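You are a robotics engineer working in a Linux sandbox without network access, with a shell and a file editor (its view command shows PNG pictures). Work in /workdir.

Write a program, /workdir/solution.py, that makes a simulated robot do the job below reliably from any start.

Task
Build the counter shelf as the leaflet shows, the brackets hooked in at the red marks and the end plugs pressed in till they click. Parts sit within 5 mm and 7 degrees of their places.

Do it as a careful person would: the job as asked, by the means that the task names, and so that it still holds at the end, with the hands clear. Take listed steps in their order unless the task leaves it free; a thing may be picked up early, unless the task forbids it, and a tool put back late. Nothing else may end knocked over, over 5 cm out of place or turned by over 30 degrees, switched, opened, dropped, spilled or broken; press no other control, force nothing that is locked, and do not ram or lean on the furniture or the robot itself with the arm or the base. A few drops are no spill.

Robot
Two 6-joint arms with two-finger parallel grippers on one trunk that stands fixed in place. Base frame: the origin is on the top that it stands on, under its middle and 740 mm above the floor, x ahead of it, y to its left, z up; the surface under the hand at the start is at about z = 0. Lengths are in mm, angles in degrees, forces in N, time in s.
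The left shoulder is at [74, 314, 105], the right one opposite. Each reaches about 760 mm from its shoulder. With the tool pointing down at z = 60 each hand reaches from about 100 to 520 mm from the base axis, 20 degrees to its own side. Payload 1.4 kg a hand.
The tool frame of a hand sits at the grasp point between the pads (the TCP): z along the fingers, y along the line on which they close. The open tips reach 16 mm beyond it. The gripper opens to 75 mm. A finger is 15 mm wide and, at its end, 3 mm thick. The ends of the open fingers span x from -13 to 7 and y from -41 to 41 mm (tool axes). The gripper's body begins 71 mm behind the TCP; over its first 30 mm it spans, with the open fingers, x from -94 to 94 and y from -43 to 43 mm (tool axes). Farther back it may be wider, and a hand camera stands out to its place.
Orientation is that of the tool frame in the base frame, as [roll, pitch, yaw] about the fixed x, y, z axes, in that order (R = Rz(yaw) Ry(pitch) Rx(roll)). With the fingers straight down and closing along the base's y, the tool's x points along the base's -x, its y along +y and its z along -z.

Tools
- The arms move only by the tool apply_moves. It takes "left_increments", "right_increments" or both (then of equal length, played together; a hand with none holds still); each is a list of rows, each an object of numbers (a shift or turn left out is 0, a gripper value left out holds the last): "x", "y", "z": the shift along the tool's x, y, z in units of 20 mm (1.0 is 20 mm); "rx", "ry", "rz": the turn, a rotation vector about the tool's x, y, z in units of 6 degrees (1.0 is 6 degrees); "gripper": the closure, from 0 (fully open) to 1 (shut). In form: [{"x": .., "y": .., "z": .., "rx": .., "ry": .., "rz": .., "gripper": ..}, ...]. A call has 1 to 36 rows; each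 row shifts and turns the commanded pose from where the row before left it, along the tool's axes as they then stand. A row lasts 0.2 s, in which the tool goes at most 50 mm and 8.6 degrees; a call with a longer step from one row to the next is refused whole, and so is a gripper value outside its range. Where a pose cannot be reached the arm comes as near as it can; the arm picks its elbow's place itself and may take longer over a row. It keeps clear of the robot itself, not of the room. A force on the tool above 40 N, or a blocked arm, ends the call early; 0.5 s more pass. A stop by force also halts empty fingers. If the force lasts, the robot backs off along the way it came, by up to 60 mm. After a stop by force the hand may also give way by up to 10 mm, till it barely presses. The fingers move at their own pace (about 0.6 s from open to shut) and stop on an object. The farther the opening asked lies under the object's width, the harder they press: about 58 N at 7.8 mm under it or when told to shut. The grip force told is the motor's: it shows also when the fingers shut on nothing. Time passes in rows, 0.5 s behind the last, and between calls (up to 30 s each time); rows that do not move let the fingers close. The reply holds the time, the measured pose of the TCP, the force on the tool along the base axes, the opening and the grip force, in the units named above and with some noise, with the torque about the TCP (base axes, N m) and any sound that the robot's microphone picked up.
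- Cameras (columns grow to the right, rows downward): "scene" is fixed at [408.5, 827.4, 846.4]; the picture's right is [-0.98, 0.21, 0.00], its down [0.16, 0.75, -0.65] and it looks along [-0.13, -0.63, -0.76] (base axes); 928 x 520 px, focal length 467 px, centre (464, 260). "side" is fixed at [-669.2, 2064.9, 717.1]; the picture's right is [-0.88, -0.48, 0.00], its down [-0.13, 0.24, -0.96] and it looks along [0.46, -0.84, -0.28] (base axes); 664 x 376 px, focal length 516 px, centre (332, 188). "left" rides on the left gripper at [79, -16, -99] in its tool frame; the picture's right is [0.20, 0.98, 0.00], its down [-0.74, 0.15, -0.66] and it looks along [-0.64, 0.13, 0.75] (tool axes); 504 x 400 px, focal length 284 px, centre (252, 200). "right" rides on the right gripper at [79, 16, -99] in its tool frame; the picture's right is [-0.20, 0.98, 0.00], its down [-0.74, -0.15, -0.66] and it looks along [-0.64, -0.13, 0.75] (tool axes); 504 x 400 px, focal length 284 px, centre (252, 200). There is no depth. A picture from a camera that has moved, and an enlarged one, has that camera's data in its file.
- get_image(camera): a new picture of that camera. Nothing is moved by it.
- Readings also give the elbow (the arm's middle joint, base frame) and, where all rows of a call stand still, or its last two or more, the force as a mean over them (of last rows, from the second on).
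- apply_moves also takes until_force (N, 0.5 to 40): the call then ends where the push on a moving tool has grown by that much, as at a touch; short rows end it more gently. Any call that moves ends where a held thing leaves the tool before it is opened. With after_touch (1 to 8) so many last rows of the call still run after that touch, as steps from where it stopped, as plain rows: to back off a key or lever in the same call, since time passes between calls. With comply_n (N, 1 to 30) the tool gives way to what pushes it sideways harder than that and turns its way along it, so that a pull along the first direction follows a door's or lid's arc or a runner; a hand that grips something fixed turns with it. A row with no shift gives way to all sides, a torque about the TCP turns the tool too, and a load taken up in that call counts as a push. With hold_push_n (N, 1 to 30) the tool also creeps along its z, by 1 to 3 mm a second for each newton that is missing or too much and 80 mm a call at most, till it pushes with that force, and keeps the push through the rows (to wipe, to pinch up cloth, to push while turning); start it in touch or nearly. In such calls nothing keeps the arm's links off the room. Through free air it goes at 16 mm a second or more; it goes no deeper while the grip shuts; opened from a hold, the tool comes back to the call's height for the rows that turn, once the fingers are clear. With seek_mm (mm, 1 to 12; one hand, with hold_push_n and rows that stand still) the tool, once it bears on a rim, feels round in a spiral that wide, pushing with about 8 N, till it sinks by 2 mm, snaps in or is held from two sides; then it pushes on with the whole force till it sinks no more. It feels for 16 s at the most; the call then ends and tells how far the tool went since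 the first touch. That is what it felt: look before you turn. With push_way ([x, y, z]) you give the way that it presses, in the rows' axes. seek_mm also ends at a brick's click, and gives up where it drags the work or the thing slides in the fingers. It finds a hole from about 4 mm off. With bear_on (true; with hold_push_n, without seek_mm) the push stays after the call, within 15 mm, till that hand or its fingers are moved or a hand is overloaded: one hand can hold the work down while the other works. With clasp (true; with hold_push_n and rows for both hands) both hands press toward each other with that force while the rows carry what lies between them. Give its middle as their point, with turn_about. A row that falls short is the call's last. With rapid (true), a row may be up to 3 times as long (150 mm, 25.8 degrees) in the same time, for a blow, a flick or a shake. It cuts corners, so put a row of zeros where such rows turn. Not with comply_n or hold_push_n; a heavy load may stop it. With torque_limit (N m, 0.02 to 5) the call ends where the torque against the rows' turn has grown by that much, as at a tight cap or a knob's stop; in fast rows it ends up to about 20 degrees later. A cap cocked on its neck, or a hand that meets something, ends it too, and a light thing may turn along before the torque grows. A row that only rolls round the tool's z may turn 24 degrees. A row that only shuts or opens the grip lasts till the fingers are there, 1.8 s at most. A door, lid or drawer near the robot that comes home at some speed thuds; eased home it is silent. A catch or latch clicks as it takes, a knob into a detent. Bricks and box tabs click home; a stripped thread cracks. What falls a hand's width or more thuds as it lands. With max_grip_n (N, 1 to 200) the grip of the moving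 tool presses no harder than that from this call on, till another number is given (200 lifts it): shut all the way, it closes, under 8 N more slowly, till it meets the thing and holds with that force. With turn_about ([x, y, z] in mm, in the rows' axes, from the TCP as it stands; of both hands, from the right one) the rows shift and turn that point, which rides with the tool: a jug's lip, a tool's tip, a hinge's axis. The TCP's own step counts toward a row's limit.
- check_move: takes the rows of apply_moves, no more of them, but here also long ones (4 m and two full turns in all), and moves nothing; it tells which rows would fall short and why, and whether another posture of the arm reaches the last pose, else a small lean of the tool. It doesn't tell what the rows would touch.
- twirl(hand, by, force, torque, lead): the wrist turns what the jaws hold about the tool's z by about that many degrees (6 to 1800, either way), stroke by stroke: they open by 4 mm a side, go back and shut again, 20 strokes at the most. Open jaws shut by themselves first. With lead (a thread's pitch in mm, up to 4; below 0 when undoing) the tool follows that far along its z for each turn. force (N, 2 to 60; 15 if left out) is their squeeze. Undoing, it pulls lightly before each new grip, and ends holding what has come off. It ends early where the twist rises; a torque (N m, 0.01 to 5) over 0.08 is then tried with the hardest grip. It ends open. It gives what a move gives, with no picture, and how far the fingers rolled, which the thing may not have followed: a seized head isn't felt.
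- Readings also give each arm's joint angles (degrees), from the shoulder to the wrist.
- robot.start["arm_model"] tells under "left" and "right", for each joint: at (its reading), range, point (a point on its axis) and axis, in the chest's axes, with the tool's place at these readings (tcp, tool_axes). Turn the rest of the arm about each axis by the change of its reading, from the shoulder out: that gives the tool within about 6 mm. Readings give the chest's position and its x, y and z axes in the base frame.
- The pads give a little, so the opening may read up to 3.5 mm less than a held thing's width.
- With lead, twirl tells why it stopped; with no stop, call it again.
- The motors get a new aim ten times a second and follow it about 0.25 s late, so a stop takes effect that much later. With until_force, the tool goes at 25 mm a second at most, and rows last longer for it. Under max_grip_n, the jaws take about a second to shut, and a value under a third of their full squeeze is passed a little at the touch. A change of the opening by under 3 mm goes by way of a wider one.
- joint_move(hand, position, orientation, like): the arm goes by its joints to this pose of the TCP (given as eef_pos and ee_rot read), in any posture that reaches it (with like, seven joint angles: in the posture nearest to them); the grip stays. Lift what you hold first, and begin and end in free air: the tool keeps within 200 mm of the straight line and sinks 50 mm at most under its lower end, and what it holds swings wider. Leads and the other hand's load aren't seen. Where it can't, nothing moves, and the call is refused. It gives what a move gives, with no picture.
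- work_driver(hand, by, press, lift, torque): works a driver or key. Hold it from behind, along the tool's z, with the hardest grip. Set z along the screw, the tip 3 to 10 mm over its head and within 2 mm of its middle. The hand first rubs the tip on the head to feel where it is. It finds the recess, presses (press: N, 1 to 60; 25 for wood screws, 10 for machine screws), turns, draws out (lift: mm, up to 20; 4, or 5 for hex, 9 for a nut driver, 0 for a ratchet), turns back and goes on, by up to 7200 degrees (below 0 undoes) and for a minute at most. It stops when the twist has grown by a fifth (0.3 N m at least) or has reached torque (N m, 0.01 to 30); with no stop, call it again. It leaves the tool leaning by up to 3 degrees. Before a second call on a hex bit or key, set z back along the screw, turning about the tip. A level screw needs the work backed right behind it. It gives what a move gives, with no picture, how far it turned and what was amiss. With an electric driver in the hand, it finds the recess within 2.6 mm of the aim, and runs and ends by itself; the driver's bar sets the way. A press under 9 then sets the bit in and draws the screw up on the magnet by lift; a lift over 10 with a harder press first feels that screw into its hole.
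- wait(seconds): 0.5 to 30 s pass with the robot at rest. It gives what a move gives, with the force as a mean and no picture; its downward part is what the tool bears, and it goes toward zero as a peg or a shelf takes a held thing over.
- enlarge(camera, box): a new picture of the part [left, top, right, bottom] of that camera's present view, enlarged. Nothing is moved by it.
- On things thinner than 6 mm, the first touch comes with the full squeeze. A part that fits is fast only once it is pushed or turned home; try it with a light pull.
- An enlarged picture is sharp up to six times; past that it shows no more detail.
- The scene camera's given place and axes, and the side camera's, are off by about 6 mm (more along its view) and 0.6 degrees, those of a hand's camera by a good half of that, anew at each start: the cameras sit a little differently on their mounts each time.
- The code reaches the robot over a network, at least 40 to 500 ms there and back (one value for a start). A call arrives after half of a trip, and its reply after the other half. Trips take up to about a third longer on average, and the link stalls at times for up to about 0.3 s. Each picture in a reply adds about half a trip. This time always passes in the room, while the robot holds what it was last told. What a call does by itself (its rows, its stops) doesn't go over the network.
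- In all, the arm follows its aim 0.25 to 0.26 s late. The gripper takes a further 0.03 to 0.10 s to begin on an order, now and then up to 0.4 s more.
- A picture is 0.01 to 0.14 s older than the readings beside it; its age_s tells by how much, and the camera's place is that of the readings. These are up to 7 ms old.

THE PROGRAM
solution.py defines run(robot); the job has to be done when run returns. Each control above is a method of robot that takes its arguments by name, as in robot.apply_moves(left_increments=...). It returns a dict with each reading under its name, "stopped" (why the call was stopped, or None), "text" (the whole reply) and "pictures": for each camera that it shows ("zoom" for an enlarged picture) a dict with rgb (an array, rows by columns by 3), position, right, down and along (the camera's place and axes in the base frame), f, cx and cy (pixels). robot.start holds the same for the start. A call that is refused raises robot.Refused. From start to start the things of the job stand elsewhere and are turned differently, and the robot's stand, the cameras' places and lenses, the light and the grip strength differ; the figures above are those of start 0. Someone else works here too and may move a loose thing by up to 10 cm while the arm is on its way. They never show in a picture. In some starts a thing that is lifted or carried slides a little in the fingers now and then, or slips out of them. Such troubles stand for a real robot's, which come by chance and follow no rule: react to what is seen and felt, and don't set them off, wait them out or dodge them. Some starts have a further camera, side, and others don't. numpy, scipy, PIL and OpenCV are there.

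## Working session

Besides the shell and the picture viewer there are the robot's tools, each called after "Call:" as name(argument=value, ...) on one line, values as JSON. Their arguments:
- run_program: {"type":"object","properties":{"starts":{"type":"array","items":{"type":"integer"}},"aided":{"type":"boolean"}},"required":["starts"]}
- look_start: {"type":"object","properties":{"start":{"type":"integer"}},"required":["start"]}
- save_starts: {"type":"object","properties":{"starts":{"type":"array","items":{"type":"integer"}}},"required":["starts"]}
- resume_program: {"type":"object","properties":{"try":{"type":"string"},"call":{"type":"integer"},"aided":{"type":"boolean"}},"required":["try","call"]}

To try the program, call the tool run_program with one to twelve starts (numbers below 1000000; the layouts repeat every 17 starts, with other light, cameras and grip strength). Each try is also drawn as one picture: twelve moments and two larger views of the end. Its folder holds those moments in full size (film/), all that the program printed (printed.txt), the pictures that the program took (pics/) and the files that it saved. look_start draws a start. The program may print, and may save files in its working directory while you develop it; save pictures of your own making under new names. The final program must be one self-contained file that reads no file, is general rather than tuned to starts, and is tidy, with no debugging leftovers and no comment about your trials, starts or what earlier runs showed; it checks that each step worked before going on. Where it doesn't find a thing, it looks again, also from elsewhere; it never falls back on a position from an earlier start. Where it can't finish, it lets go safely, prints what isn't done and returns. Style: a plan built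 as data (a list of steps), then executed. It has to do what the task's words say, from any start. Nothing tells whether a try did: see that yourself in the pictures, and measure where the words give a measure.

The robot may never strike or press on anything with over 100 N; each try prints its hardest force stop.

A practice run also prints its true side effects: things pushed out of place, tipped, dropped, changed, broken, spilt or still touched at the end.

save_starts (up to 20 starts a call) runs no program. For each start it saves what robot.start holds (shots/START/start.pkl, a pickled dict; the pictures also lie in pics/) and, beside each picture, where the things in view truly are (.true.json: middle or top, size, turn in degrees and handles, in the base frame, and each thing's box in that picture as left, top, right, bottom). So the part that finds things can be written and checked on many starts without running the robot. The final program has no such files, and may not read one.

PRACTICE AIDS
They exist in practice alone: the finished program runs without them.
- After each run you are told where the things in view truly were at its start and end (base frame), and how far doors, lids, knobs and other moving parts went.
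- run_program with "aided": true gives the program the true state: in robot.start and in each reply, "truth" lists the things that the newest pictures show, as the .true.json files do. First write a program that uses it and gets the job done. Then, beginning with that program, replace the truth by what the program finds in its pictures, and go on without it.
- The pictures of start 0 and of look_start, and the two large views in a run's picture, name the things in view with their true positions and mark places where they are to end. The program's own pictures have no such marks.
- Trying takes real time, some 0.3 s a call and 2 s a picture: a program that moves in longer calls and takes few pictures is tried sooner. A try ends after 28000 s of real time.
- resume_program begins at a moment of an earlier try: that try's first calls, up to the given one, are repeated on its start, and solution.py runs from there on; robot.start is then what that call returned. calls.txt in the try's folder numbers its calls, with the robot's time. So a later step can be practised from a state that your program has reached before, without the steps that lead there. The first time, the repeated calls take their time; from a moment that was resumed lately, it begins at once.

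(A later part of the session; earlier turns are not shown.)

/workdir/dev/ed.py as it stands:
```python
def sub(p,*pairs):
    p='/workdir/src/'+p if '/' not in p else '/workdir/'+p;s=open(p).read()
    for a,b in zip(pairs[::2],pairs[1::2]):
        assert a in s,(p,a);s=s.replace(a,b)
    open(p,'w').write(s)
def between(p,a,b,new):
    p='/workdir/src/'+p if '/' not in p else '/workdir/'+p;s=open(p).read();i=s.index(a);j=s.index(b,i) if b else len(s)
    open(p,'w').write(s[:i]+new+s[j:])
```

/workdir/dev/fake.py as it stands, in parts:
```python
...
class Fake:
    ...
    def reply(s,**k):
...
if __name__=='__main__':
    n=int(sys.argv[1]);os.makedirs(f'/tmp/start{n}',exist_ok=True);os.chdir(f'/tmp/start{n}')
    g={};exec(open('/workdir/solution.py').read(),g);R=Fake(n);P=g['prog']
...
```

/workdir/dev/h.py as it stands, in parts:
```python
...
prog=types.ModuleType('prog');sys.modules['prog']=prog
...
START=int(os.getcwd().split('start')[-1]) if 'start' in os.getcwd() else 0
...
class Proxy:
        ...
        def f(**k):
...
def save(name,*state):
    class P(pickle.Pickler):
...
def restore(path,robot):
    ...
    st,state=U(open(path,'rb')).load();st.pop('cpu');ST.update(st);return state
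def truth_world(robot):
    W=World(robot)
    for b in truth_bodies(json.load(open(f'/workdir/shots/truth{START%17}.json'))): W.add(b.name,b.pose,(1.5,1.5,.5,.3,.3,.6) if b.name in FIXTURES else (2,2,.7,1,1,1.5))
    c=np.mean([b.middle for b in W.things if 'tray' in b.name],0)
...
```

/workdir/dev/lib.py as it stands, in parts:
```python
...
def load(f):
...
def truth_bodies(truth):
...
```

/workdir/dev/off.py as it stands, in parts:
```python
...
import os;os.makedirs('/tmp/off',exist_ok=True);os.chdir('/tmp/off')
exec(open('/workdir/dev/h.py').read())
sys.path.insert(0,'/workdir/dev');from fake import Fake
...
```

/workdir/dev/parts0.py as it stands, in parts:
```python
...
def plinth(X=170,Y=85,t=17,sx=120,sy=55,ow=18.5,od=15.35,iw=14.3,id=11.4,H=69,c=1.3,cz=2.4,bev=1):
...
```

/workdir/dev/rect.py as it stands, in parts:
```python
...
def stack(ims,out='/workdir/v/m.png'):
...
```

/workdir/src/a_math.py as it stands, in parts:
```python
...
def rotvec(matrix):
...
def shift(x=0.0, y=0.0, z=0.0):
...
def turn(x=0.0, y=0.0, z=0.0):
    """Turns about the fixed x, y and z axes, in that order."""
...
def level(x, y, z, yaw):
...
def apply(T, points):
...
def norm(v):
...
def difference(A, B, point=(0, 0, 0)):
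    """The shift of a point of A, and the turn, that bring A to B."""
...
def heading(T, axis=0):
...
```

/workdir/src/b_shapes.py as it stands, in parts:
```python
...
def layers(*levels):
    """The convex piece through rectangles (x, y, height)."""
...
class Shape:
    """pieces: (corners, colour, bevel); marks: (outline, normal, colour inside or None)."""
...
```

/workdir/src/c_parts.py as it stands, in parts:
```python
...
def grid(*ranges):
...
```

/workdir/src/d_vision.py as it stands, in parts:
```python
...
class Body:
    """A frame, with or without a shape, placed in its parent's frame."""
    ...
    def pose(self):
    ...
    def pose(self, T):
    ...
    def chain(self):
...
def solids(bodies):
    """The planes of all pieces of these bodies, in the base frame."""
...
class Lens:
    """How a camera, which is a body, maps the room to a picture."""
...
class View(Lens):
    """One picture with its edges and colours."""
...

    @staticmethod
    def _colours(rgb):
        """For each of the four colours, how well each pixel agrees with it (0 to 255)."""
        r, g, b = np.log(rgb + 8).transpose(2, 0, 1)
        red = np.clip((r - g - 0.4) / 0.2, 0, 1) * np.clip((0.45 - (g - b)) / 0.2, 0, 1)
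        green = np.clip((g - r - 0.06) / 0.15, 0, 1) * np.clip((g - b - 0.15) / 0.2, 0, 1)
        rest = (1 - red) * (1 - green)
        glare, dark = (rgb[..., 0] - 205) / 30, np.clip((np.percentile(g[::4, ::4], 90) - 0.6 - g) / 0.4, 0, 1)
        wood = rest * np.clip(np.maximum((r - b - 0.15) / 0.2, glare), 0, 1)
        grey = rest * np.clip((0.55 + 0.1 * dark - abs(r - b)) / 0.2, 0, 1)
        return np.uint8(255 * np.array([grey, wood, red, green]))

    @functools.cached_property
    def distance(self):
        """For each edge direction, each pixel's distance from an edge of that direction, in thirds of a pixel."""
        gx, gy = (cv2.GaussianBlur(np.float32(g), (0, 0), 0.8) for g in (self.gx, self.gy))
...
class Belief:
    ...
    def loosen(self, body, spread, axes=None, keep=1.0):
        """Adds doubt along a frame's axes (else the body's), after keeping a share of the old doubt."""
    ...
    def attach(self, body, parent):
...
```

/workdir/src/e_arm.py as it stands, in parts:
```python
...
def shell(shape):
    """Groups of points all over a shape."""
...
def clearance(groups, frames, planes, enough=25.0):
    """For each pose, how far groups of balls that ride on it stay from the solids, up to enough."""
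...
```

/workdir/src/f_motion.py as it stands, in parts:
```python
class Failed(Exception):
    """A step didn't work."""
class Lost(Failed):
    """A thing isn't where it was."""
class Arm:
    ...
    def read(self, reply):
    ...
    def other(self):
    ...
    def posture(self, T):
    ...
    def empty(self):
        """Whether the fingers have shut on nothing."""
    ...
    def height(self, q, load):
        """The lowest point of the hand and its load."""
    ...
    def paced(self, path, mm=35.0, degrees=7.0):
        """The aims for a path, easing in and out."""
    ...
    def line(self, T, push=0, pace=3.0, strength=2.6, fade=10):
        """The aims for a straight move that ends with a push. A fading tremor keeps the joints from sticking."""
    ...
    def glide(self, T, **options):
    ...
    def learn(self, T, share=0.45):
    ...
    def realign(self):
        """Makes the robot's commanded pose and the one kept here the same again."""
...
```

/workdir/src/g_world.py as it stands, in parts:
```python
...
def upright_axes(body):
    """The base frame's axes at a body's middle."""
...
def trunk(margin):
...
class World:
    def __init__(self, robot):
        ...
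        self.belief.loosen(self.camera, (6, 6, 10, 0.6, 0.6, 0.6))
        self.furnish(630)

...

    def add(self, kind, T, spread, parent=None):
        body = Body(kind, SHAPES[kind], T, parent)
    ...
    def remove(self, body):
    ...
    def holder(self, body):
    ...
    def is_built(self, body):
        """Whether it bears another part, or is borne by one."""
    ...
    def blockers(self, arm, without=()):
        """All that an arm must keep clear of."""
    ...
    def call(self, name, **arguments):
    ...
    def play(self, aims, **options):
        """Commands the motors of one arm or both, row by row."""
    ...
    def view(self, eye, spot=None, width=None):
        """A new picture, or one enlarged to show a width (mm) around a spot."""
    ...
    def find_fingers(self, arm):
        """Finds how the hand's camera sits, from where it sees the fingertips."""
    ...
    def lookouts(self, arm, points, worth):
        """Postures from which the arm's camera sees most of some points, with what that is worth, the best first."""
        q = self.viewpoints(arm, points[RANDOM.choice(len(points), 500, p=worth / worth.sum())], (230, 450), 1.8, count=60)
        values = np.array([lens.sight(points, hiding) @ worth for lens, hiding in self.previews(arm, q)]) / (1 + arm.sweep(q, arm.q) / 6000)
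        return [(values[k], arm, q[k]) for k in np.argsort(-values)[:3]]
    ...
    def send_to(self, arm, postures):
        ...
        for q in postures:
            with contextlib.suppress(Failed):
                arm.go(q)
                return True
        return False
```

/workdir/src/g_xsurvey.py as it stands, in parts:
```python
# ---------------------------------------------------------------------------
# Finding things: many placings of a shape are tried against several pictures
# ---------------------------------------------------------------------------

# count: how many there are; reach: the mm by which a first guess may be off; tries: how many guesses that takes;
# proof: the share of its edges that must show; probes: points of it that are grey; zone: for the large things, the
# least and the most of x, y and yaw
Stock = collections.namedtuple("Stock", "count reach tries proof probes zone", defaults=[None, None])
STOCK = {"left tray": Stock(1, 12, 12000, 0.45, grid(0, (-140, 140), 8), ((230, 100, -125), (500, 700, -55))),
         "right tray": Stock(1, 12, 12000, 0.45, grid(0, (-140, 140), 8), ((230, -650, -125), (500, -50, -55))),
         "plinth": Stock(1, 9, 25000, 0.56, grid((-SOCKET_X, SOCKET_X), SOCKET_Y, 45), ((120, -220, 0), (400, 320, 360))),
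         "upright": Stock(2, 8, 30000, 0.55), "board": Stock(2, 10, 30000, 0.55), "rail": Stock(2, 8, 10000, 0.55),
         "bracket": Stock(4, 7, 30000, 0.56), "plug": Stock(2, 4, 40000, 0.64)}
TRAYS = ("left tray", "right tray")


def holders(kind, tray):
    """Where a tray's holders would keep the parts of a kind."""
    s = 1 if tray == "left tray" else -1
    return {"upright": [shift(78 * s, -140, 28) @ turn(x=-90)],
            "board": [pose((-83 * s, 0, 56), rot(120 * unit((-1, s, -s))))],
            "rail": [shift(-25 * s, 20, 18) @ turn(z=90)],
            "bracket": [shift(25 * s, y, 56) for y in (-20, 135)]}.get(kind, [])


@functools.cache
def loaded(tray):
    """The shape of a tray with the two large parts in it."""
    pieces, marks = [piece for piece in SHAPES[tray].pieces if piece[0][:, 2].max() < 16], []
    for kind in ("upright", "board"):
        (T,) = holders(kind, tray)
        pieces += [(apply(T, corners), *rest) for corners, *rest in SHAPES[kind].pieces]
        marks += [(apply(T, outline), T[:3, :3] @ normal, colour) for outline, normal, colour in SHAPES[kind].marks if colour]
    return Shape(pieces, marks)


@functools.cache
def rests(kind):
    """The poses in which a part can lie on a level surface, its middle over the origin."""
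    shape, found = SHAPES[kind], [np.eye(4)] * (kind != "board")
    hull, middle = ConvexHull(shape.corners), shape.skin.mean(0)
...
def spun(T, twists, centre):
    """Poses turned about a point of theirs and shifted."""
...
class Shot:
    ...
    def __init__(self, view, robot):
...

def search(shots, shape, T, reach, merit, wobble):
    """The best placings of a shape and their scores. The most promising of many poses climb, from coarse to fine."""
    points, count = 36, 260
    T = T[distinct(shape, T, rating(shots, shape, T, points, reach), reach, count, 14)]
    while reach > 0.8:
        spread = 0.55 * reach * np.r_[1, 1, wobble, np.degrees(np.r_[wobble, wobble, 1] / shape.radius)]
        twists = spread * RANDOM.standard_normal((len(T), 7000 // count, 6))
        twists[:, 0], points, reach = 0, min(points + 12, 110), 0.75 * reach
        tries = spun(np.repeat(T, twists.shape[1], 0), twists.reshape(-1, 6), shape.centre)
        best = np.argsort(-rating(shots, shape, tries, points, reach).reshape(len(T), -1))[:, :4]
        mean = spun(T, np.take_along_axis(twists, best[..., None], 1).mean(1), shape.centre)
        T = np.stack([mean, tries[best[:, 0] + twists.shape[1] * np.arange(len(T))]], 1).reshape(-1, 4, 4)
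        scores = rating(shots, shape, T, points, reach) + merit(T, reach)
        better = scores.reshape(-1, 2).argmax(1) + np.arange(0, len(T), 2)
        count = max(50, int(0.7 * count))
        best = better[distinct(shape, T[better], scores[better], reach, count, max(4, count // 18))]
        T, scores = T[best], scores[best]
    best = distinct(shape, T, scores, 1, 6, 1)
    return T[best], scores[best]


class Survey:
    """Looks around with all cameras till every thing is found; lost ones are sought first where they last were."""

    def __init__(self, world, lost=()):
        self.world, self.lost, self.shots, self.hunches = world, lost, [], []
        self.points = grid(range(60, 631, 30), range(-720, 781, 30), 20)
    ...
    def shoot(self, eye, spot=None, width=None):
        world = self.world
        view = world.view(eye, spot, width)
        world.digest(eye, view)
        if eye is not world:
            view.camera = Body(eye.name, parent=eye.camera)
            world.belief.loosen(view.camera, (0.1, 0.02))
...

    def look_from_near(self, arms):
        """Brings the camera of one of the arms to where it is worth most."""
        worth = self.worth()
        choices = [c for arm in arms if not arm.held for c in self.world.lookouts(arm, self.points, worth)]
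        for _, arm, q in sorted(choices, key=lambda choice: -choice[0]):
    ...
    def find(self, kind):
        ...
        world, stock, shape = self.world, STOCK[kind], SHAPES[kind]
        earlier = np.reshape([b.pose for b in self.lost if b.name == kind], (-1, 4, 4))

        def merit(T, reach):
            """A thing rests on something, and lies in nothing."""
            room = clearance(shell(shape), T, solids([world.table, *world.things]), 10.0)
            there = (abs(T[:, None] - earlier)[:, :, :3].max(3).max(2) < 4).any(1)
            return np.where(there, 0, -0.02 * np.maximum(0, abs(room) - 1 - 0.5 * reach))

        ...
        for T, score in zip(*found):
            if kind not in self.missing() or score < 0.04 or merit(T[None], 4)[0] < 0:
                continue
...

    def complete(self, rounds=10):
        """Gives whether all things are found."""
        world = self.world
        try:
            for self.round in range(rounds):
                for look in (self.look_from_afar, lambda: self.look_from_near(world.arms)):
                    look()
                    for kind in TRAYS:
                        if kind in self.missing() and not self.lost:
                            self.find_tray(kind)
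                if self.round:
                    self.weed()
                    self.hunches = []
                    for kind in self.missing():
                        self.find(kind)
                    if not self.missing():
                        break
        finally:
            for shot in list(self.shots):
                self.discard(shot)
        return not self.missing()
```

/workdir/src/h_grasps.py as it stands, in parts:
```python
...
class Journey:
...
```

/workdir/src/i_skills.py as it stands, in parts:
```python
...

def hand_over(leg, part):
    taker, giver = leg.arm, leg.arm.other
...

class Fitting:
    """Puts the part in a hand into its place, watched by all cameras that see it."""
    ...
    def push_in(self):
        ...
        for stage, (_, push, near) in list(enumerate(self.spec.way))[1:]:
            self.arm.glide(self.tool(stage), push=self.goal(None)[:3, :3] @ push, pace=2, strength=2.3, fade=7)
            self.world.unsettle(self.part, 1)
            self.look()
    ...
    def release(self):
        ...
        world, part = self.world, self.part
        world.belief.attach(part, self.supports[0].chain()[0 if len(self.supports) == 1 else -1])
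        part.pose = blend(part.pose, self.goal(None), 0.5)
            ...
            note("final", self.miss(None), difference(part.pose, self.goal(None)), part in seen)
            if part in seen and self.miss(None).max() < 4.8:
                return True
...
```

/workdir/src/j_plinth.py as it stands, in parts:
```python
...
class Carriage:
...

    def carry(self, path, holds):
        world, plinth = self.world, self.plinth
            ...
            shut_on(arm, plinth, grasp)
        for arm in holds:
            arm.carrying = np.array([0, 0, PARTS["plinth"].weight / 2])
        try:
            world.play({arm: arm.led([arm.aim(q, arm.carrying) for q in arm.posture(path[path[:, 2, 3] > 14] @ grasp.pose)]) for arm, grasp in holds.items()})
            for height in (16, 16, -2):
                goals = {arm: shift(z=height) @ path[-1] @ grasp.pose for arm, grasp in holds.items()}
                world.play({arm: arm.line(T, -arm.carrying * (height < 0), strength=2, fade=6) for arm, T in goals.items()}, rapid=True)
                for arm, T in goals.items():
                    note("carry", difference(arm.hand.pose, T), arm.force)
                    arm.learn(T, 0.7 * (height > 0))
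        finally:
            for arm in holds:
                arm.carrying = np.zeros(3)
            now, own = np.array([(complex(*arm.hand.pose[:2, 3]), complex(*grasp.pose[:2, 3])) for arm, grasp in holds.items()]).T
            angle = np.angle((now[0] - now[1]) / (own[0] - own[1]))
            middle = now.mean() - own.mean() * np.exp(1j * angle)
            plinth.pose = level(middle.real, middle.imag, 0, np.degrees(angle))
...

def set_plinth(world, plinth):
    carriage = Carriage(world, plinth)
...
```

View /workdir/v/m.png

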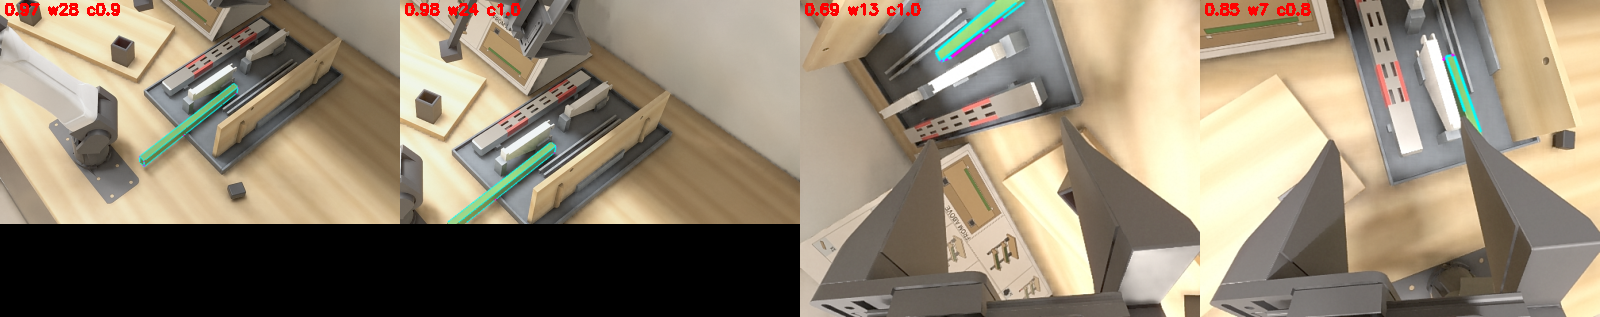

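```bash
cd /workdir && export OMP_NUM_THREADS=1 && cat > /tmp/e1.py <<'E'
exec(open('/workdir/dev/ed.py').read())
between('g_xsurvey.py','def search(','class Survey:','''def search(shots, shape, T, reach, merit, wobble):
    """The best placings of a shape and their scores. The most promising of many poses climb, from coarse to fine."""
    points, count, size = 36, 260, np.ptp(shape.corners, axis=0)
    T = T[distinct(shape, T, rating(shots, shape, T, points, reach), reach, count, 14)]
    while reach > 0.8:
        spread = 0.55 * reach * np.r_[1, 1, wobble, np.degrees(np.r_[wobble, wobble, 1] / shape.radius)]
        twists = spread * RANDOM.standard_normal((len(T), 7000 // count, 6))
        twists[:, :6], points, reach = 0, min(points + 12, 110), 0.75 * reach
        twists[:, 1:6, :3] = RANDOM.normal(0, 0.12 * size.max(), (len(T), 5, 1)) * T[:, None, :3, size.argmax()]
        tries = spun(np.repeat(T, twists.shape[1], 0), twists.reshape(-1, 6), shape.centre)
        best = np.argsort(-rating(shots, shape, tries, points, reach).reshape(len(T), -1))[:, :4]
        mean = spun(T, np.take_along_axis(twists, best[..., None], 1).mean(1), shape.centre)
        T = np.stack([mean, tries[best[:, 0] + twists.shape[1] * np.arange(len(T))]], 1).reshape(-1, 4, 4)
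        scores = rating(shots, shape, T, points, reach) + merit(T, reach)
        better = scores.reshape(-1, 2).argmax(1) + np.arange(0, len(T), 2)
        count = max(50, int(0.7 * count))
        best = better[distinct(shape, T[better], scores[better], reach, count, max(5, count // 16))]
        T, scores = T[best], scores[best]
        leaders = distinct(shape, T, scores, 1, 6, 1)
        if reach > 1.5 and wobble > 0.3:
            turns = [(0, 0, 0, 0, 0, angle) for angle in (90, 180) for _ in leaders]
            T = np.vstack([T, spun(np.tile(T[leaders], (2, 1, 1)), np.array(turns, float), shape.centre)])
    return T[leaders], scores[leaders]


''')
sub('g_xsurvey.py','''            room = clearance(shell(shape), T, solids([world.table, *world.things]), 10.0)
''','''            room = clearance(bulk, T, solids([world.table, *world.things]), 10.0)
''','''        def merit(T, reach):''','''        bulk = np.vstack([shell(shape), 0.55 * shell(shape) + np.r_[0.45 * shape.centre, 0]])

        def merit(T, reach):''','(-1, 4, 4))\n\n        bulk','(-1, 4, 4))\n        bulk',
'score < 0.04','score < 0.14','Stock(1, 9, 25000, 0.56','Stock(1, 9, 25000, 0.48','-0.02 * np.maximum','-0.03 * np.maximum')
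E
python3 /tmp/e1.py; (python3 dev/s6.py 19 31 7 > /tmp/a.txt &  python3 dev/s6.py 18 20 26 30 > /tmp/b.txt; wait); cat /tmp/a.txt /tmp/b.txt | grep  "missing"|tr -d "'(),"; cat /tmp/a.txt /tmp/b.txt | grep "try"| awk '$(NF-2)<0.66'
```

```text
missing [] 20.942952474000002 [lef 0 0.7 upr 0 0.8 boa 0 0.8 rig 1 0.6 upr 1 0.6 boa 0 0.9 lea 1 0.5 pli 0 0.7 rai 1 0.8 rai 1 0.8 bra 1 0.7 bra 0 0.8 bra 1 0.7 bra 1 0.7 plu 0 0.8 plu 1 0.6]
missing [] 19.845088654 [lef 1 0.6 upr 2 0.5 boa 1 0.6 rig 1 0.6 upr 0 0.7 boa 0 0.7 lea 2 0.5 pli 1 0.8 rai 0 0.8 rai 1 0.8 bra 0 0.7 bra 1 0.7 bra 1 0.6 bra 0 0.7 plu 1 0.9 plu 901 0.8]
missing [plug] 21.083350863999996 [lef 3 0.6 upr 0 0.7 boa 1 0.8 rig 0 0.7 upr 0 0.8 boa 0 0.7 lea 0 0.6 pli 3 0.7 rai 0 0.9 rai 1 0.9 bra 0 0.8 bra 0 0.8 bra 0 0.8 bra 1 0.7 plu 0 0.7]
missing [bracket] 20.910100373 [lef 0 0.7 upr 0 0.7 boa 1 0.7 rig 2 0.6 upr 1 0.8 boa 1 0.8 lea 2 0.6 pli 2 0.6 rai 1 0.8 rai 1 0.9 bra 1 0.8 bra 1 0.8 bra 1 0.7 plu 0 0.8 plu 2 0.7]
missing [] 20.656288074000003 [lef 2 0.6 upr 1 0.8 boa 1 0.7 rig 1 0.6 upr 0 0.7 boa 0 0.9 lea 4 0.7 pli 1 0.8 rai 1 0.8 rai 1 0.9 bra 1 0.8 bra 0 0.7 bra 1 0.7 bra 0 0.6 plu 1 0.8 plu 0 0.7]
missing [] 18.797396464000002 [lef 0 0.6 upr 0 0.8 boa 0 0.6 rig 1 0.7 upr 1 0.7 boa 0 0.5 lea 3 0.6 pli 1 0.7 rai 0 0.8 rai 0 0.8 bra 1 0.7 bra 1 0.7 bra 0 0.7 bra 1 0.7 plu 0 0.8 plu 0 0.8]
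missing [plug] 20.721890004000002 [lef 4 0.6 upr 4 0.7 boa 5 0.7 rig 3 0.6 upr 4 0.7 boa 4 0.7 lea 9 0.6 pli 5 0.5 rai 3 0.8 rai 5 0.9 bra 4 0.8 bra 4 0.7 bra 4 0.8 bra 4 0.7 plu 3 0.8]
    try plug [495.5 302.5 24.2] [0.9 0.1 0.4] 71.51 0.33 0.28 0 3
    try plug [537.8 314.8 14.8] [0.0 0.0 -1.0] 88.99 0.23 0.32 0 3
    try plug [102.9 -189.4 12.0] [-0.0 0.0 1.0] 138.15 0.22 0.64 3 3
    try bracket [314.2 347.7 35.9] [0.0 -0.0 1.0] -89.92 0.46 0.65 5 6
    try plug [338.5 -252.2 20.1] [-0.0 1.0 0.2] 0.58 0.22 0.32 1 5
    try plug [282.9 -180.1 23.3] [0.0 0.0 1.0] -179.32 0.20 0.16 0 4
    try plug [524.6 505.6 22.7] [-0.1 -0.2 1.0] -178.70 0.19 0.42 1 2
    try plug [222.4 506.0 19.0] [-0.1 -0.2 1.0] -179.36 0.18 0.46 1 4
    try plinth [219.0 66.6 34.2] [0.0 0.0 1.0] 95.08 0.30 0.61 7 8
    try bracket [471.7 506.5 28.8] [0.1 0.3 1.0] 90.43 0.24 0.35 2 4
    try bracket [366.0 506.8 27.1] [0.1 0.3 0.9] 91.34 0.22 0.26 1 4
    try bracket [427.2 507.5 24.6] [0.1 0.3 1.0] 90.34 0.20 0.26 0 5
    try bracket [448.5 -287.4 32.3] [0.0 0.1 1.0] 82.54 0.39 0.63 5 5
    try plinth [231.6 -44.3 34.6] [0.0 0.0 1.0] 112.79 0.30 0.51 5 9
    try plug [363.7 -382.1 15.7] [0.0 0.9 0.4] -179.89 0.24 0.26 1 5
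    try plug [350.3 -459.1 20.0] [0.0 1.0 -0.3] -3.60 0.23 0.40 1 2
    try plug [319.1 -469.6 18.5] [-0.1 1.0 0.3] 179.75 0.22 0.31 0 2
    try plug [409.5 -468.6 17.8] [-0.0 -0.9 0.4] 2.40 0.20 0.40 1 2
    try plug [387.1 -468.7 17.3] [-0.0 0.9 0.4] -178.59 0.18 0.32 0 2
```

```bash
cd /workdir && export OMP_NUM_THREADS=1 && cat > /tmp/e1.py <<'E'
exec(open('/workdir/dev/ed.py').read())
between('g_world.py','        self.furnish(630)','    def add(','''        self.first_doubt = self.belief.cov.copy()
        plates = [(box((22, 98), (y - 102, y + 102), (0, 4)), GREY, 0) for y in (-300, 300)]
        self.table = Body("table", Shape([(box((-150, 900), 1200, (-40, 0)), WOOD, 0), *plates]))
        self.guard = Body("guard", Shape(trunk(11)))
        self.furnish(560, box((190, 900), 1200, (0, 105)), layers(((350, 900), (-280, 420), 0), ((485, 900), (-280, 420), 275)))

    def furnish(self, wall, *unexplored):
        self.room = Body("room", Shape([(corners, GREY, 0) for corners in (box((wall, wall + 80), 1200, (0, 900)), *unexplored)] + trunk(0)))

''')
sub('g_world.py','''1.8, count=60)
''','''1.8, count=70)
        q = q[arm.height(q, None) > 105] if len(q) else q
''')
sub('g_xsurvey.py','''        view = world.view(eye, spot, width)
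        world.digest''','''        view = world.view(eye, spot, width)
        for body in [b for b in world.things if b.name not in FIXTURES and b.parent is None]:
            world.belief.loosen(body, (0.35, 0.15))
        world.digest''')
between('g_xsurvey.py','    def complete(',None,'''    def complete(self, rounds=10):
        """Gives whether all things are found."""
        world = self.world
        try:
            for self.round in range(rounds):
                for look in (self.look_from_afar, self.look_from_near):
                    look()
                    for kind in TRAYS if not world.find("leaflet") else ():
                        if kind in self.missing():
                            self.find_tray(kind)
                if not world.find("leaflet") and not set(TRAYS) & set(self.missing()):
                    self.find_leaflet()
                if self.round >= (1 if self.lost else 2) and world.find("leaflet"):
                    self.weed()
                    self.hunches = []
                    for kind in self.missing():
                        self.find(kind)
                    if not self.missing():
                        break
        finally:
            for shot in list(self.shots):
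                self.discard(shot)
            world.belief.cov[:len(world.first_doubt), :len(world.first_doubt)] += 0.02 * world.first_doubt
        return not self.missing()
''')
sub('g_xsurvey.py','def look_from_near(self, arms):','def look_from_near(self):','for arm in arms if not arm.held','for arm in self.world.arms if not arm.held',
'one of the arms to','a free hand to')
sub('i_skills.py','''            self.arm.glide(self.tool(stage), push=self.goal(None)[:3, :3] @ push, pace=2, strength=2.3, fade=7)
''','''            with contextlib.suppress(Failed):
                self.arm.glide(self.tool(stage), push=self.goal(None)[:3, :3] @ push, pace=2, strength=2.3, fade=7)
            if self.arm.empty():
                raise Lost(self.part)
''','''def hand_over(leg, part):''','''def set_aside(arm):
    """Lays the part in a hand on a free spot of the table, as flat as the hand allows."""
    part, world, count = arm.held, arm.world, 4000
    lying = np.array(rests(part.name))[RANDOM.integers(part.name != "plug" and part.name != "board", len(rests(part.name)), count)]
    askew = RANDOM.standard_normal((count, 2)) * RANDOM.choice((0, 10, 40), (count, 1))
    x, y, yaw = RANDOM.uniform((130, -560, 0), (480, 560, 360), (count, 3)).T
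    places = spun(spun(lying, np.column_stack([x, y, 0 * x, askew, 0 * x]), part.centre), np.outer(yaw, np.eye(6)[5]), part.centre)
    places[:, 2, 3] = -(places[:, 2, :3] @ part.shape.corners.T).min(1)
    room = clearance(shell(part.shape), places, solids([world.room] + [b for b in world.things if b is not part]), 40.0)
    holds = Grasp(places @ inv(part.local), np.full(count, arm.gap), None, None)
    easy = ease(arm, holds, lift_stations(np.eye(4)), world.blockers(arm, arm.other.bodies)) * (room > 15)
    if not easy.any():
        raise Failed(f"no room to put the {part.name} down")
    put_down(arm, places[np.where(easy > 0, 0.3 * easy + room / 80 - norm(askew) / 20, -99).argmax()])


def hand_over(leg, part):''')
between('j_plinth.py','''        try:
            world.play({arm: arm.led''','''        for arm in holds:
            let_go(arm)''','''        try:
            world.play({arm: arm.led([arm.aim(q, arm.carrying) for q in arm.posture(path[path[:, 2, 3] > 14] @ grasp.pose)]) for arm, grasp in holds.items()})
            for _ in range(2):
                self.steer(shift(z=16) @ path[-1], holds, False)
            self.steer(shift(z=-2) @ path[-1], holds, True)
        except Failed:
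            self.steer(shift(z=-2) @ self.between(holds), holds, True)
        finally:
            for arm in holds:
                arm.carrying = np.zeros(3)
            plinth.pose = self.between(holds)
            world.belief.loosen(plinth, (4, 4, 1, 0.3, 0.3, 1.5), upright_axes(plinth), keep=0)
''')
sub('j_plinth.py','''    def carry(self, path, holds):''','''    @staticmethod
    def between(holds):
        """The place on the table under the plinth as the hands hold it."""
        now, own = np.array([(complex(*arm.hand.pose[:2, 3]), complex(*grasp.pose[:2, 3])) for arm, grasp in holds.items()]).T
        angle = np.angle((now[0] - now[1]) / (own[0] - own[1]))
        middle = now.mean() - own.mean() * np.exp(1j * angle)
        return level(middle.real, middle.imag, 0, np.degrees(angle))

    def steer(self, T, holds, landing):
        self.world.play({arm: arm.line(T @ grasp.pose, -arm.carrying * landing, strength=2, fade=6) for arm, grasp in holds.items()}, rapid=True)
        for arm, grasp in holds.items():
            note("carry", difference(arm.hand.pose, T @ grasp.pose), arm.force)
            arm.learn(T @ grasp.pose, 0 if landing else 0.7)

    def carry(self, path, holds):''')
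between('j_plinth.py','def set_plinth',None,'''def set_plinth(world, step, built):
    """Carries the plinth till it faces the robot and stands where the arms reach all of the shelf."""
    (plinth,) = world.find("plinth")
    carriage = Carriage(world, plinth)
    for _ in range(3):
        note("plinth", carriage.now(), "goal", carriage.places[carriage.goal])
        if carriage.stands_well():
            built[step.name] = plinth
            return
        path, holds = carriage.plan()
        note("carry to", path[-1][:2, 3], heading(path[-1]), "z", path[:, 2, 3].max(), *[(g.pose[0, 3].round().item(), g.pose[:3, 2].round(1).tolist(), g.width.item()) for g in holds.values()])
        carriage.carry(path, holds)
''')
open('/workdir/src/k_plan.py','w').write('''# ---------------------------------------------------------------------------
# The plan
# ---------------------------------------------------------------------------

def choose(world, step, place, built):
    """The loose part that is best brought to a place, and its journey."""
    parts = [b for b in world.find(step.kind) if b not in built.values()]
    parts = [b for b in parts if world.holder(b)] or sorted(parts, key=lambda b: norm(b.middle - place[:3, 3]))
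    best = (0,)
    for part in parts:
        if best[0] < 12.4:
            merit, legs, turned = Journey(world, part, place).best()
            note(part.middle, merit, [leg.arm.name for leg in legs or []])
            best = max(best, (merit, part, legs, turned), key=lambda b: b[0])
    if best[0] <= 0:
        raise Failed(f"no way to bring a {step.kind} there")
    return best[1:]


def fit_part(world, step, built):
    """Brings a part to its place and puts it in, unless one sits there already."""
    supports = [built[name] for name in step.on]
    place = site(step, supports)
    for part in world.find(step.kind):
        if not world.holder(part) and is_seated(part, place):
            world.belief.attach(part, bearer(supports))
            built[step.name] = part
            return
    part, legs, place = choose(world, step, place, built)
    if all(take(leg, part) for leg in legs):
        fitting = Fitting(legs[-1].arm, step, supports, place)
        fitting.run()
        built[step.name] = part
        if step.kind == "plug" and not any(fitting.press() for _ in range(3)):
            print(f"The {step.name} is in, but no click was heard.")
        for arm in (legs[-1].arm.other, legs[-1].arm):
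            park(arm)


# on: the steps whose parts bear this one; offset: its place from them; spots: what to watch, from its place
Step = collections.namedtuple("Step", "name action kind on offset spots", defaults=[(), None, None])
FOOT, HOOKS, STEM = grid(0, 0, 56), grid(0, -5, -15), grid(0, 0, 5)
ENDS, PEGS = grid((-SOCKET_X, SOCKET_X), -10, 5), grid((-PEG_X, PEG_X), 0, 4)
PLAN = [
    Step("plinth", set_plinth, "plinth"),
    Step("left upright", fit_part, "upright", ["plinth"], (-SOCKET_X, SOCKET_Y, PLINTH_TOP), FOOT),
    Step("right upright", fit_part, "upright", ["plinth"], (SOCKET_X, SOCKET_Y, PLINTH_TOP), FOOT),
    Step("lower left bracket", fit_part, "bracket", ["left upright"], (0, -10, 102), HOOKS),
    Step("lower right bracket", fit_part, "bracket", ["right upright"], (0, -10, 102), HOOKS),
    Step("lower board", fit_part, "board", ["lower left bracket", "lower right bracket"], (0, -50, 0), ENDS),
    Step("lower rail", fit_part, "rail", ["lower board"], (0, HOLE_Y, BOARD), PEGS),
    Step("upper left bracket", fit_part, "bracket", ["left upright"], (0, -10, 230), HOOKS),
    Step("upper right bracket", fit_part, "bracket", ["right upright"], (0, -10, 230), HOOKS),
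    Step("upper board", fit_part, "board", ["upper left bracket", "upper right bracket"], (0, -50, 0), ENDS),
    Step("upper rail", fit_part, "rail", ["upper board"], (0, HOLE_Y, BOARD), PEGS),
    Step("left plug", fit_part, "plug", ["left upright"], (0, 0, 280), STEM),
    Step("right plug", fit_part, "plug", ["right upright"], (0, 0, 280), STEM),
]
ATTEMPTS = 10


def get_ready(world):
    """Lifts the hands clear, and finds how their cameras sit."""
    for arm in world.arms:
        world.play({arm: arm.paced([arm.q, arm.posture(shift(z=45) @ arm.hand.pose)])})
        found = world.find_fingers(arm)
        park(arm)
        arm.realign()
        if not found:
            world.find_fingers(arm)


def recover(world, lost=(), clear=False):
    """After a mishap: frees the hands that hold nothing, or all of them, and gives the parts that must be sought."""
    lost = list(lost)
    world.call("wait", seconds=0.5)
    for arm in world.arms:
        part = arm.held
        if part and arm.empty():
            world.belief.attach(part, None)
            arm.held = None
            lost.append(part)
        elif part and clear:
            with contextlib.suppress(Failed):
                set_aside(arm)
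                lost.append(part)
    lost = [part for part in set(lost) if part in world.things and not world.holder(part) and not world.is_built(part)]
    for arm in world.arms:
        with contextlib.suppress(Failed):
            if arm.shut and not arm.held:
                let_go(arm)
    for arm in world.arms * 2:
        with contextlib.suppress(Failed):
            if not arm.held:
                park(arm)
    for part in lost:
        world.remove(part)
    return lost


def do_step(world, step, built):
    """Tries a step till it is done. Gives whether it is."""
    lost = []
    for attempt in range(ATTEMPTS):
        note("=====", step.name, attempt)
        try:
            spare = [b for b in world.find(step.kind) if b not in built.values()]
            if lost or not spare:
                Survey(world, lost).complete()
                lost = []
                for arm in world.arms:
                    park(arm)
            if any(b not in built.values() for b in world.find(step.kind)):
                step.action(world, step, built)
        except Failed as failure:
            note("FAILED", failure)
            lost = recover(world, failure.args if isinstance(failure, Lost) else (), clear=attempt % 3 == 2)
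        if step.name in built:
            return True
    return False


def run(robot):
    world, built = World(robot), {}
    try:
        get_ready(world)
        all(do_step(world, step, built) for step in PLAN)
    except Failed as failure:
        print("Stopped:", failure)
    finally:
        recover(world, clear=True)
        undone = [step.name for step in PLAN if step.name not in built]
        print("Not done: " + ", ".join(undone) + "." if undone else "The shelf is built.")
''')
sub('i_skills.py','''class Fitting:''','''def bearer(supports):
    """The part that a fitted one goes along with."""
    return supports[0].chain()[0 if len(supports) == 1 else -1]


def is_seated(part, place):
    spec = PARTS[part.name]
    points = np.vstack([spec.keys, part.centre])
    return any(abs(apply(inv(place @ turn(z=angle)) @ part.pose, points) - points).max() < 4.8 for angle in spec.turns)


class Fitting:''','self.supports[0].chain()[0 if len(self.supports) == 1 else -1]','bearer(self.supports)','if part in seen and self.miss(None).max() < 4.8:','if part in seen and is_seated(part, self.goal(None)):')
between('dev/h.py','def truth_world',None,'''_step=prog.do_step
def do_step(W,step,built):
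    save(PLAN.index(step),W,built);return _step(W,step,built)
prog.do_step=do_step
_rec=prog.recover
def recover(W,*a,**k):
    e=sys.exc_info()[1]
    if e: note('   why',type(e).__name__,[getattr(x,'name','') for x in e.args],[f.name for f in traceback.extract_tb(e.__traceback__)][1:])
    return _rec(W,*a,**k)
prog.recover=recover
def compare(W):
    tb=truth_bodies(json.load(open(f'/workdir/shots/truth{START%17}.json')));out=[]
    for b in W.things:
        o=min([t for t in tb if t.name==b.name] or [b],key=lambda t:norm(t.middle-b.middle))
        out.append(f"{b.name[:3]}{norm(o.middle-b.middle):.0f}/{min(norm(rotvec(inv(o.pose@turn(z=a))@b.pose)) for a in (PARTS[b.name].turns if b.name in PARTS else (0,))):.0f}")
    note('COMPARE',*out)
_comp=Survey.complete
def complete(S,*a,**k):
    t=time.process_time();r=_comp(S,*a,**k);note('SURVEY rounds',S.round+1,'missing',S.missing(),'cpu',time.process_time()-t)
    if not S.lost: compare(S.world)
    return r
Survey.complete=complete
def resume(robot,path):
    W,built=restore(path,robot)
    try: all(do_step(W,s,built) for s in PLAN if s.name not in built)
    finally: recover(W,clear=True)
def main(robot): prog.run(robot)
def run(robot):
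    try: main(Proxy(robot))
    except Exception: note(traceback.format_exc())
    import resource
    pickle.dump(REC,open('rec.pkl','wb'));note('END cpu',time.process_time()-ST['cpu'],'MB',resource.getrusage(0).ru_maxrss//1024)
''')
E
python3 /tmp/e1.py; cat > solution.py <<'E'
exec(open('/workdir/dev/h.py').read())
def main(robot):
    W=World(robot);get_ready(W);Survey(W).complete()
    for a in W.arms: park(a)
    save('s',W,{})
E
cat > dev/fk2.py <<'E'
# offline run of the whole plan with truth instead of the survey, no vision
import sys,os,json
sys.path.insert(0,'/workdir/dev');from fake import *
Fake.wait=lambda s,**k:s.reply()
n=int(sys.argv[1]);os.makedirs(f'/tmp/start{n}',exist_ok=True);os.chdir(f'/tmp/start{n}');open('log.txt','w')
g={};exec(open('/workdir/dev/h.py').read(),g);R=Fake(n%17);P=g['prog'];np=P.np
P.World.digest=lambda s,e,v,wanted=(),**k:list(wanted);P.World.find_fingers=lambda s,a:True;P.Fitting.miss=lambda s,k:np.zeros(3);P.is_seated=(lambda f:lambda p,T:f(p,T) or P.norm(p.pose[:3,3]-T[:3,3])<15)(P.is_seated);P.Fitting.press=(lambda f:lambda s:f(s) or True)(P.Fitting.press)
def so(arm,part,grasp,f=P.shut_on): R.w=float(grasp.width);f(arm,part,grasp)
P.shut_on=so;P.View.__init__=lambda s,p,c:(P.Lens.__init__(s,p,c),setattr(s,'rgb',np.zeros((2,2,3))))[0]
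def complete(S):
    W=S.world
    if W.things:
        for b in S.lost: W.add(b.name,b.pose,(2,2))
        return
    if len(sys.argv)>2: W0,_=g['restore'](f'/workdir/runs/{sys.argv[2]}/ck_s.pkl',None);bodies=W0.things
    else: bodies=g['truth_bodies'](json.load(open(f'/workdir/shots/truth{n%17}.json')))
    for b in bodies: W.add(b.name,b.pose,(1,.3))
    c=np.mean([b.middle for b in W.things if 'tray' in b.name],0);W.furnish(c[0]+250)
    if not W.find('leaflet'): W.add('leaflet',P.level(c[0]+130,c[1],0,-90),(1,1))
P.Survey.complete=complete
g['run'](R);print('time',R.t)
E
(time python3 dev/fk2.py 1) 2>&1 | tail -5; grep -a "=====\|FAILED\|why\|Error\|END\|File" /tmp/start1/log.txt | cut -c1-200
```

```text
time 4050.6000000000126

real	1m25.547s
user	1m21.883s
sys	0m2.975s
   21 c14 ===== plinth 0
  247 c143 ===== plinth 1
  333 c189 ===== left upright 0
  824 c597 FAILED the left upright doesn't go in
  824 c597    why Failed [''] ['fit_part', 'run']
  824 c598 ===== left upright 1
 1312 c995 FAILED the left upright doesn't go in
 1312 c995    why Failed [''] ['fit_part', 'run']
 1312 c996 ===== left upright 2
 1782 c1392 FAILED the left upright doesn't go in
 1782 c1392    why Failed [''] ['fit_part', 'run']
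 1806 c1406 ===== left upright 3
 2288 c1806 FAILED the left upright doesn't go in
 2288 c1806    why Failed [''] ['fit_part', 'run']
 2288 c1807 ===== left upright 4
 2752 c2194 FAILED the left upright doesn't go in
 2752 c2194    why Failed [''] ['fit_part', 'run']
 2752 c2195 ===== left upright 5
 3216 c2575 FAILED the left upright doesn't go in
 3216 c2575    why Failed [''] ['fit_part', 'run']
 3244 c2589 ===== left upright 6
 3355 c2667 ===== right upright 0
 3458 c2739 ===== lower left bracket 0
 3552 c2815 ===== lower right bracket 0
 3640 c2888 ===== lower board 0
 3773 c2985 ===== lower rail 0
 3847 c3047 ===== upper left bracket 0
 3912 c3089 FAILED no free way for the right arm
 3912 c3089    why Failed [''] ['fit_part', '<genexpr>', 'take', 'hand_over', 'reach_for', 'approach', 'go', 'route']
 3912 c3090 ===== upper left bracket 1
 3920 c3095 FAILED no free way for the right arm
 3920 c3095    why Failed [''] ['fit_part', '<genexpr>', 'take', 'hand_over', 'reach_for', 'approach', 'go', 'route']
 3920 c3096 ===== upper left bracket 2
 4051 c3200 ===== upper right bracket 0
 4051 c3200 FAILED no way to bring a bracket there
 4051 c3200    why Failed [''] ['fit_part', 'choose']
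 4051 c3201 ===== upper right bracket 1
 4051 c3201 FAILED no way to bring a bracket there
 4051 c3201    why Failed [''] ['fit_part', 'choose']
 4051 c3202 ===== upper right bracket 2
 4051 c3202 FAILED no way to bring a bracket there
 4051 c3202    why Failed [''] ['fit_part', 'choose']
 4051 c3203 ===== upper right bracket 3
 4051 c3203 FAILED no way to bring a bracket there
 4051 c3203    why Failed [''] ['fit_part', 'choose']
 4051 c3204 ===== upper right bracket 4
 4051 c3204 FAILED no way to bring a bracket there
 4051 c3204    why Failed [''] ['fit_part', 'choose']
 4051 c3205 ===== upper right bracket 5
 4051 c3205 FAILED no way to bring a bracket there
 4051 c3205    why Failed [''] ['fit_part', 'choose']
 4051 c3206 ===== upper right bracket 6
 4051 c3206 FAILED no way to bring a bracket there
 4051 c3206    why Failed [''] ['fit_part', 'choose']
 4051 c3207 ===== upper right bracket 7
 4051 c3207 FAILED no way to bring a bracket there
 4051 c3207    why Failed [''] ['fit_part', 'choose']
 4051 c3208 ===== upper right bracket 8
 4051 c3208 FAILED no way to bring a bracket there
 4051 c3208    why Failed [''] ['fit_part', 'choose']
 4051 c3209 ===== upper right bracket 9
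 4051 c3209 FAILED no way to bring a bracket there
 4051 c3209    why Failed [''] ['fit_part', 'choose']
 4051 c3211 END cpu 83.64 MB 316
```

```bash
cd /workdir; wc -l src/*.py dev/*.py; cat solution.py; ls runs | tail -15; free -m
```

```text
   112 src/a_math.py
   109 src/b_shapes.py
   115 src/c_parts.py
   419 src/d_vision.py
   184 src/e_arm.py
   282 src/f_motion.py
   214 src/g_world.py
   406 src/g_xsurvey.py
   231 src/h_grasps.py
   304 src/i_skills.py
   165 src/j_plinth.py
   133 src/k_plan.py
    15 dev/asm1.py
     3 dev/build.py
    23 dev/cal.py
     8 dev/ed.py
    14 dev/face.py
    35 dev/fake.py
    21 dev/fk2.py
    14 dev/fric.py
    93 dev/h.py
    96 dev/kin.py
     4 dev/lagc.py
    46 dev/lib.py
    13 dev/mont.py
    19 dev/off.py
    46 dev/parts0.py
    89 dev/pfit.py
    30 dev/pfit2.py
    20 dev/rect.py
    40 dev/reg.py
     4 dev/s1.py
    21 dev/s2.py
    25 dev/s3.py
    31 dev/s4.py
    13 dev/s5.py
    21 dev/s6.py
    13 dev/s7.py
    14 dev/s8.py
    22 dev/t1.py
     8 dev/t10.py
    10 dev/t11.py
    13 dev/t12.py
    10 dev/t13.py
     7 dev/t14.py
    18 dev/t15.py
    34 dev/t2.py
    10 dev/t3.py
     4 dev/t4.py
     7 dev/t5.py
    17 dev/t6.py
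    13 dev/t7.py
     4 dev/t8.py
    12 dev/t9.py
     9 dev/tr.py
    12 dev/world0.py
    17 dev/zero.py
  3672 total
exec(open('/workdir/dev/h.py').read())
def main(robot):
    W=World(robot);get_ready(W);Survey(W).complete()
    for a in W.arms: park(a)
    save('s',W,{})
020_start7
021_start24
021_start7
022_start7
023_start7
024_start18
024_start19
024_start20
024_start21
024_start26
024_start29
024_start30
024_start31
024_start33
024_start7
               total        used        free      shared  buff/cache   available
Mem:            3984         323        3528          13         372        3661
Swap:              0           0           0
```

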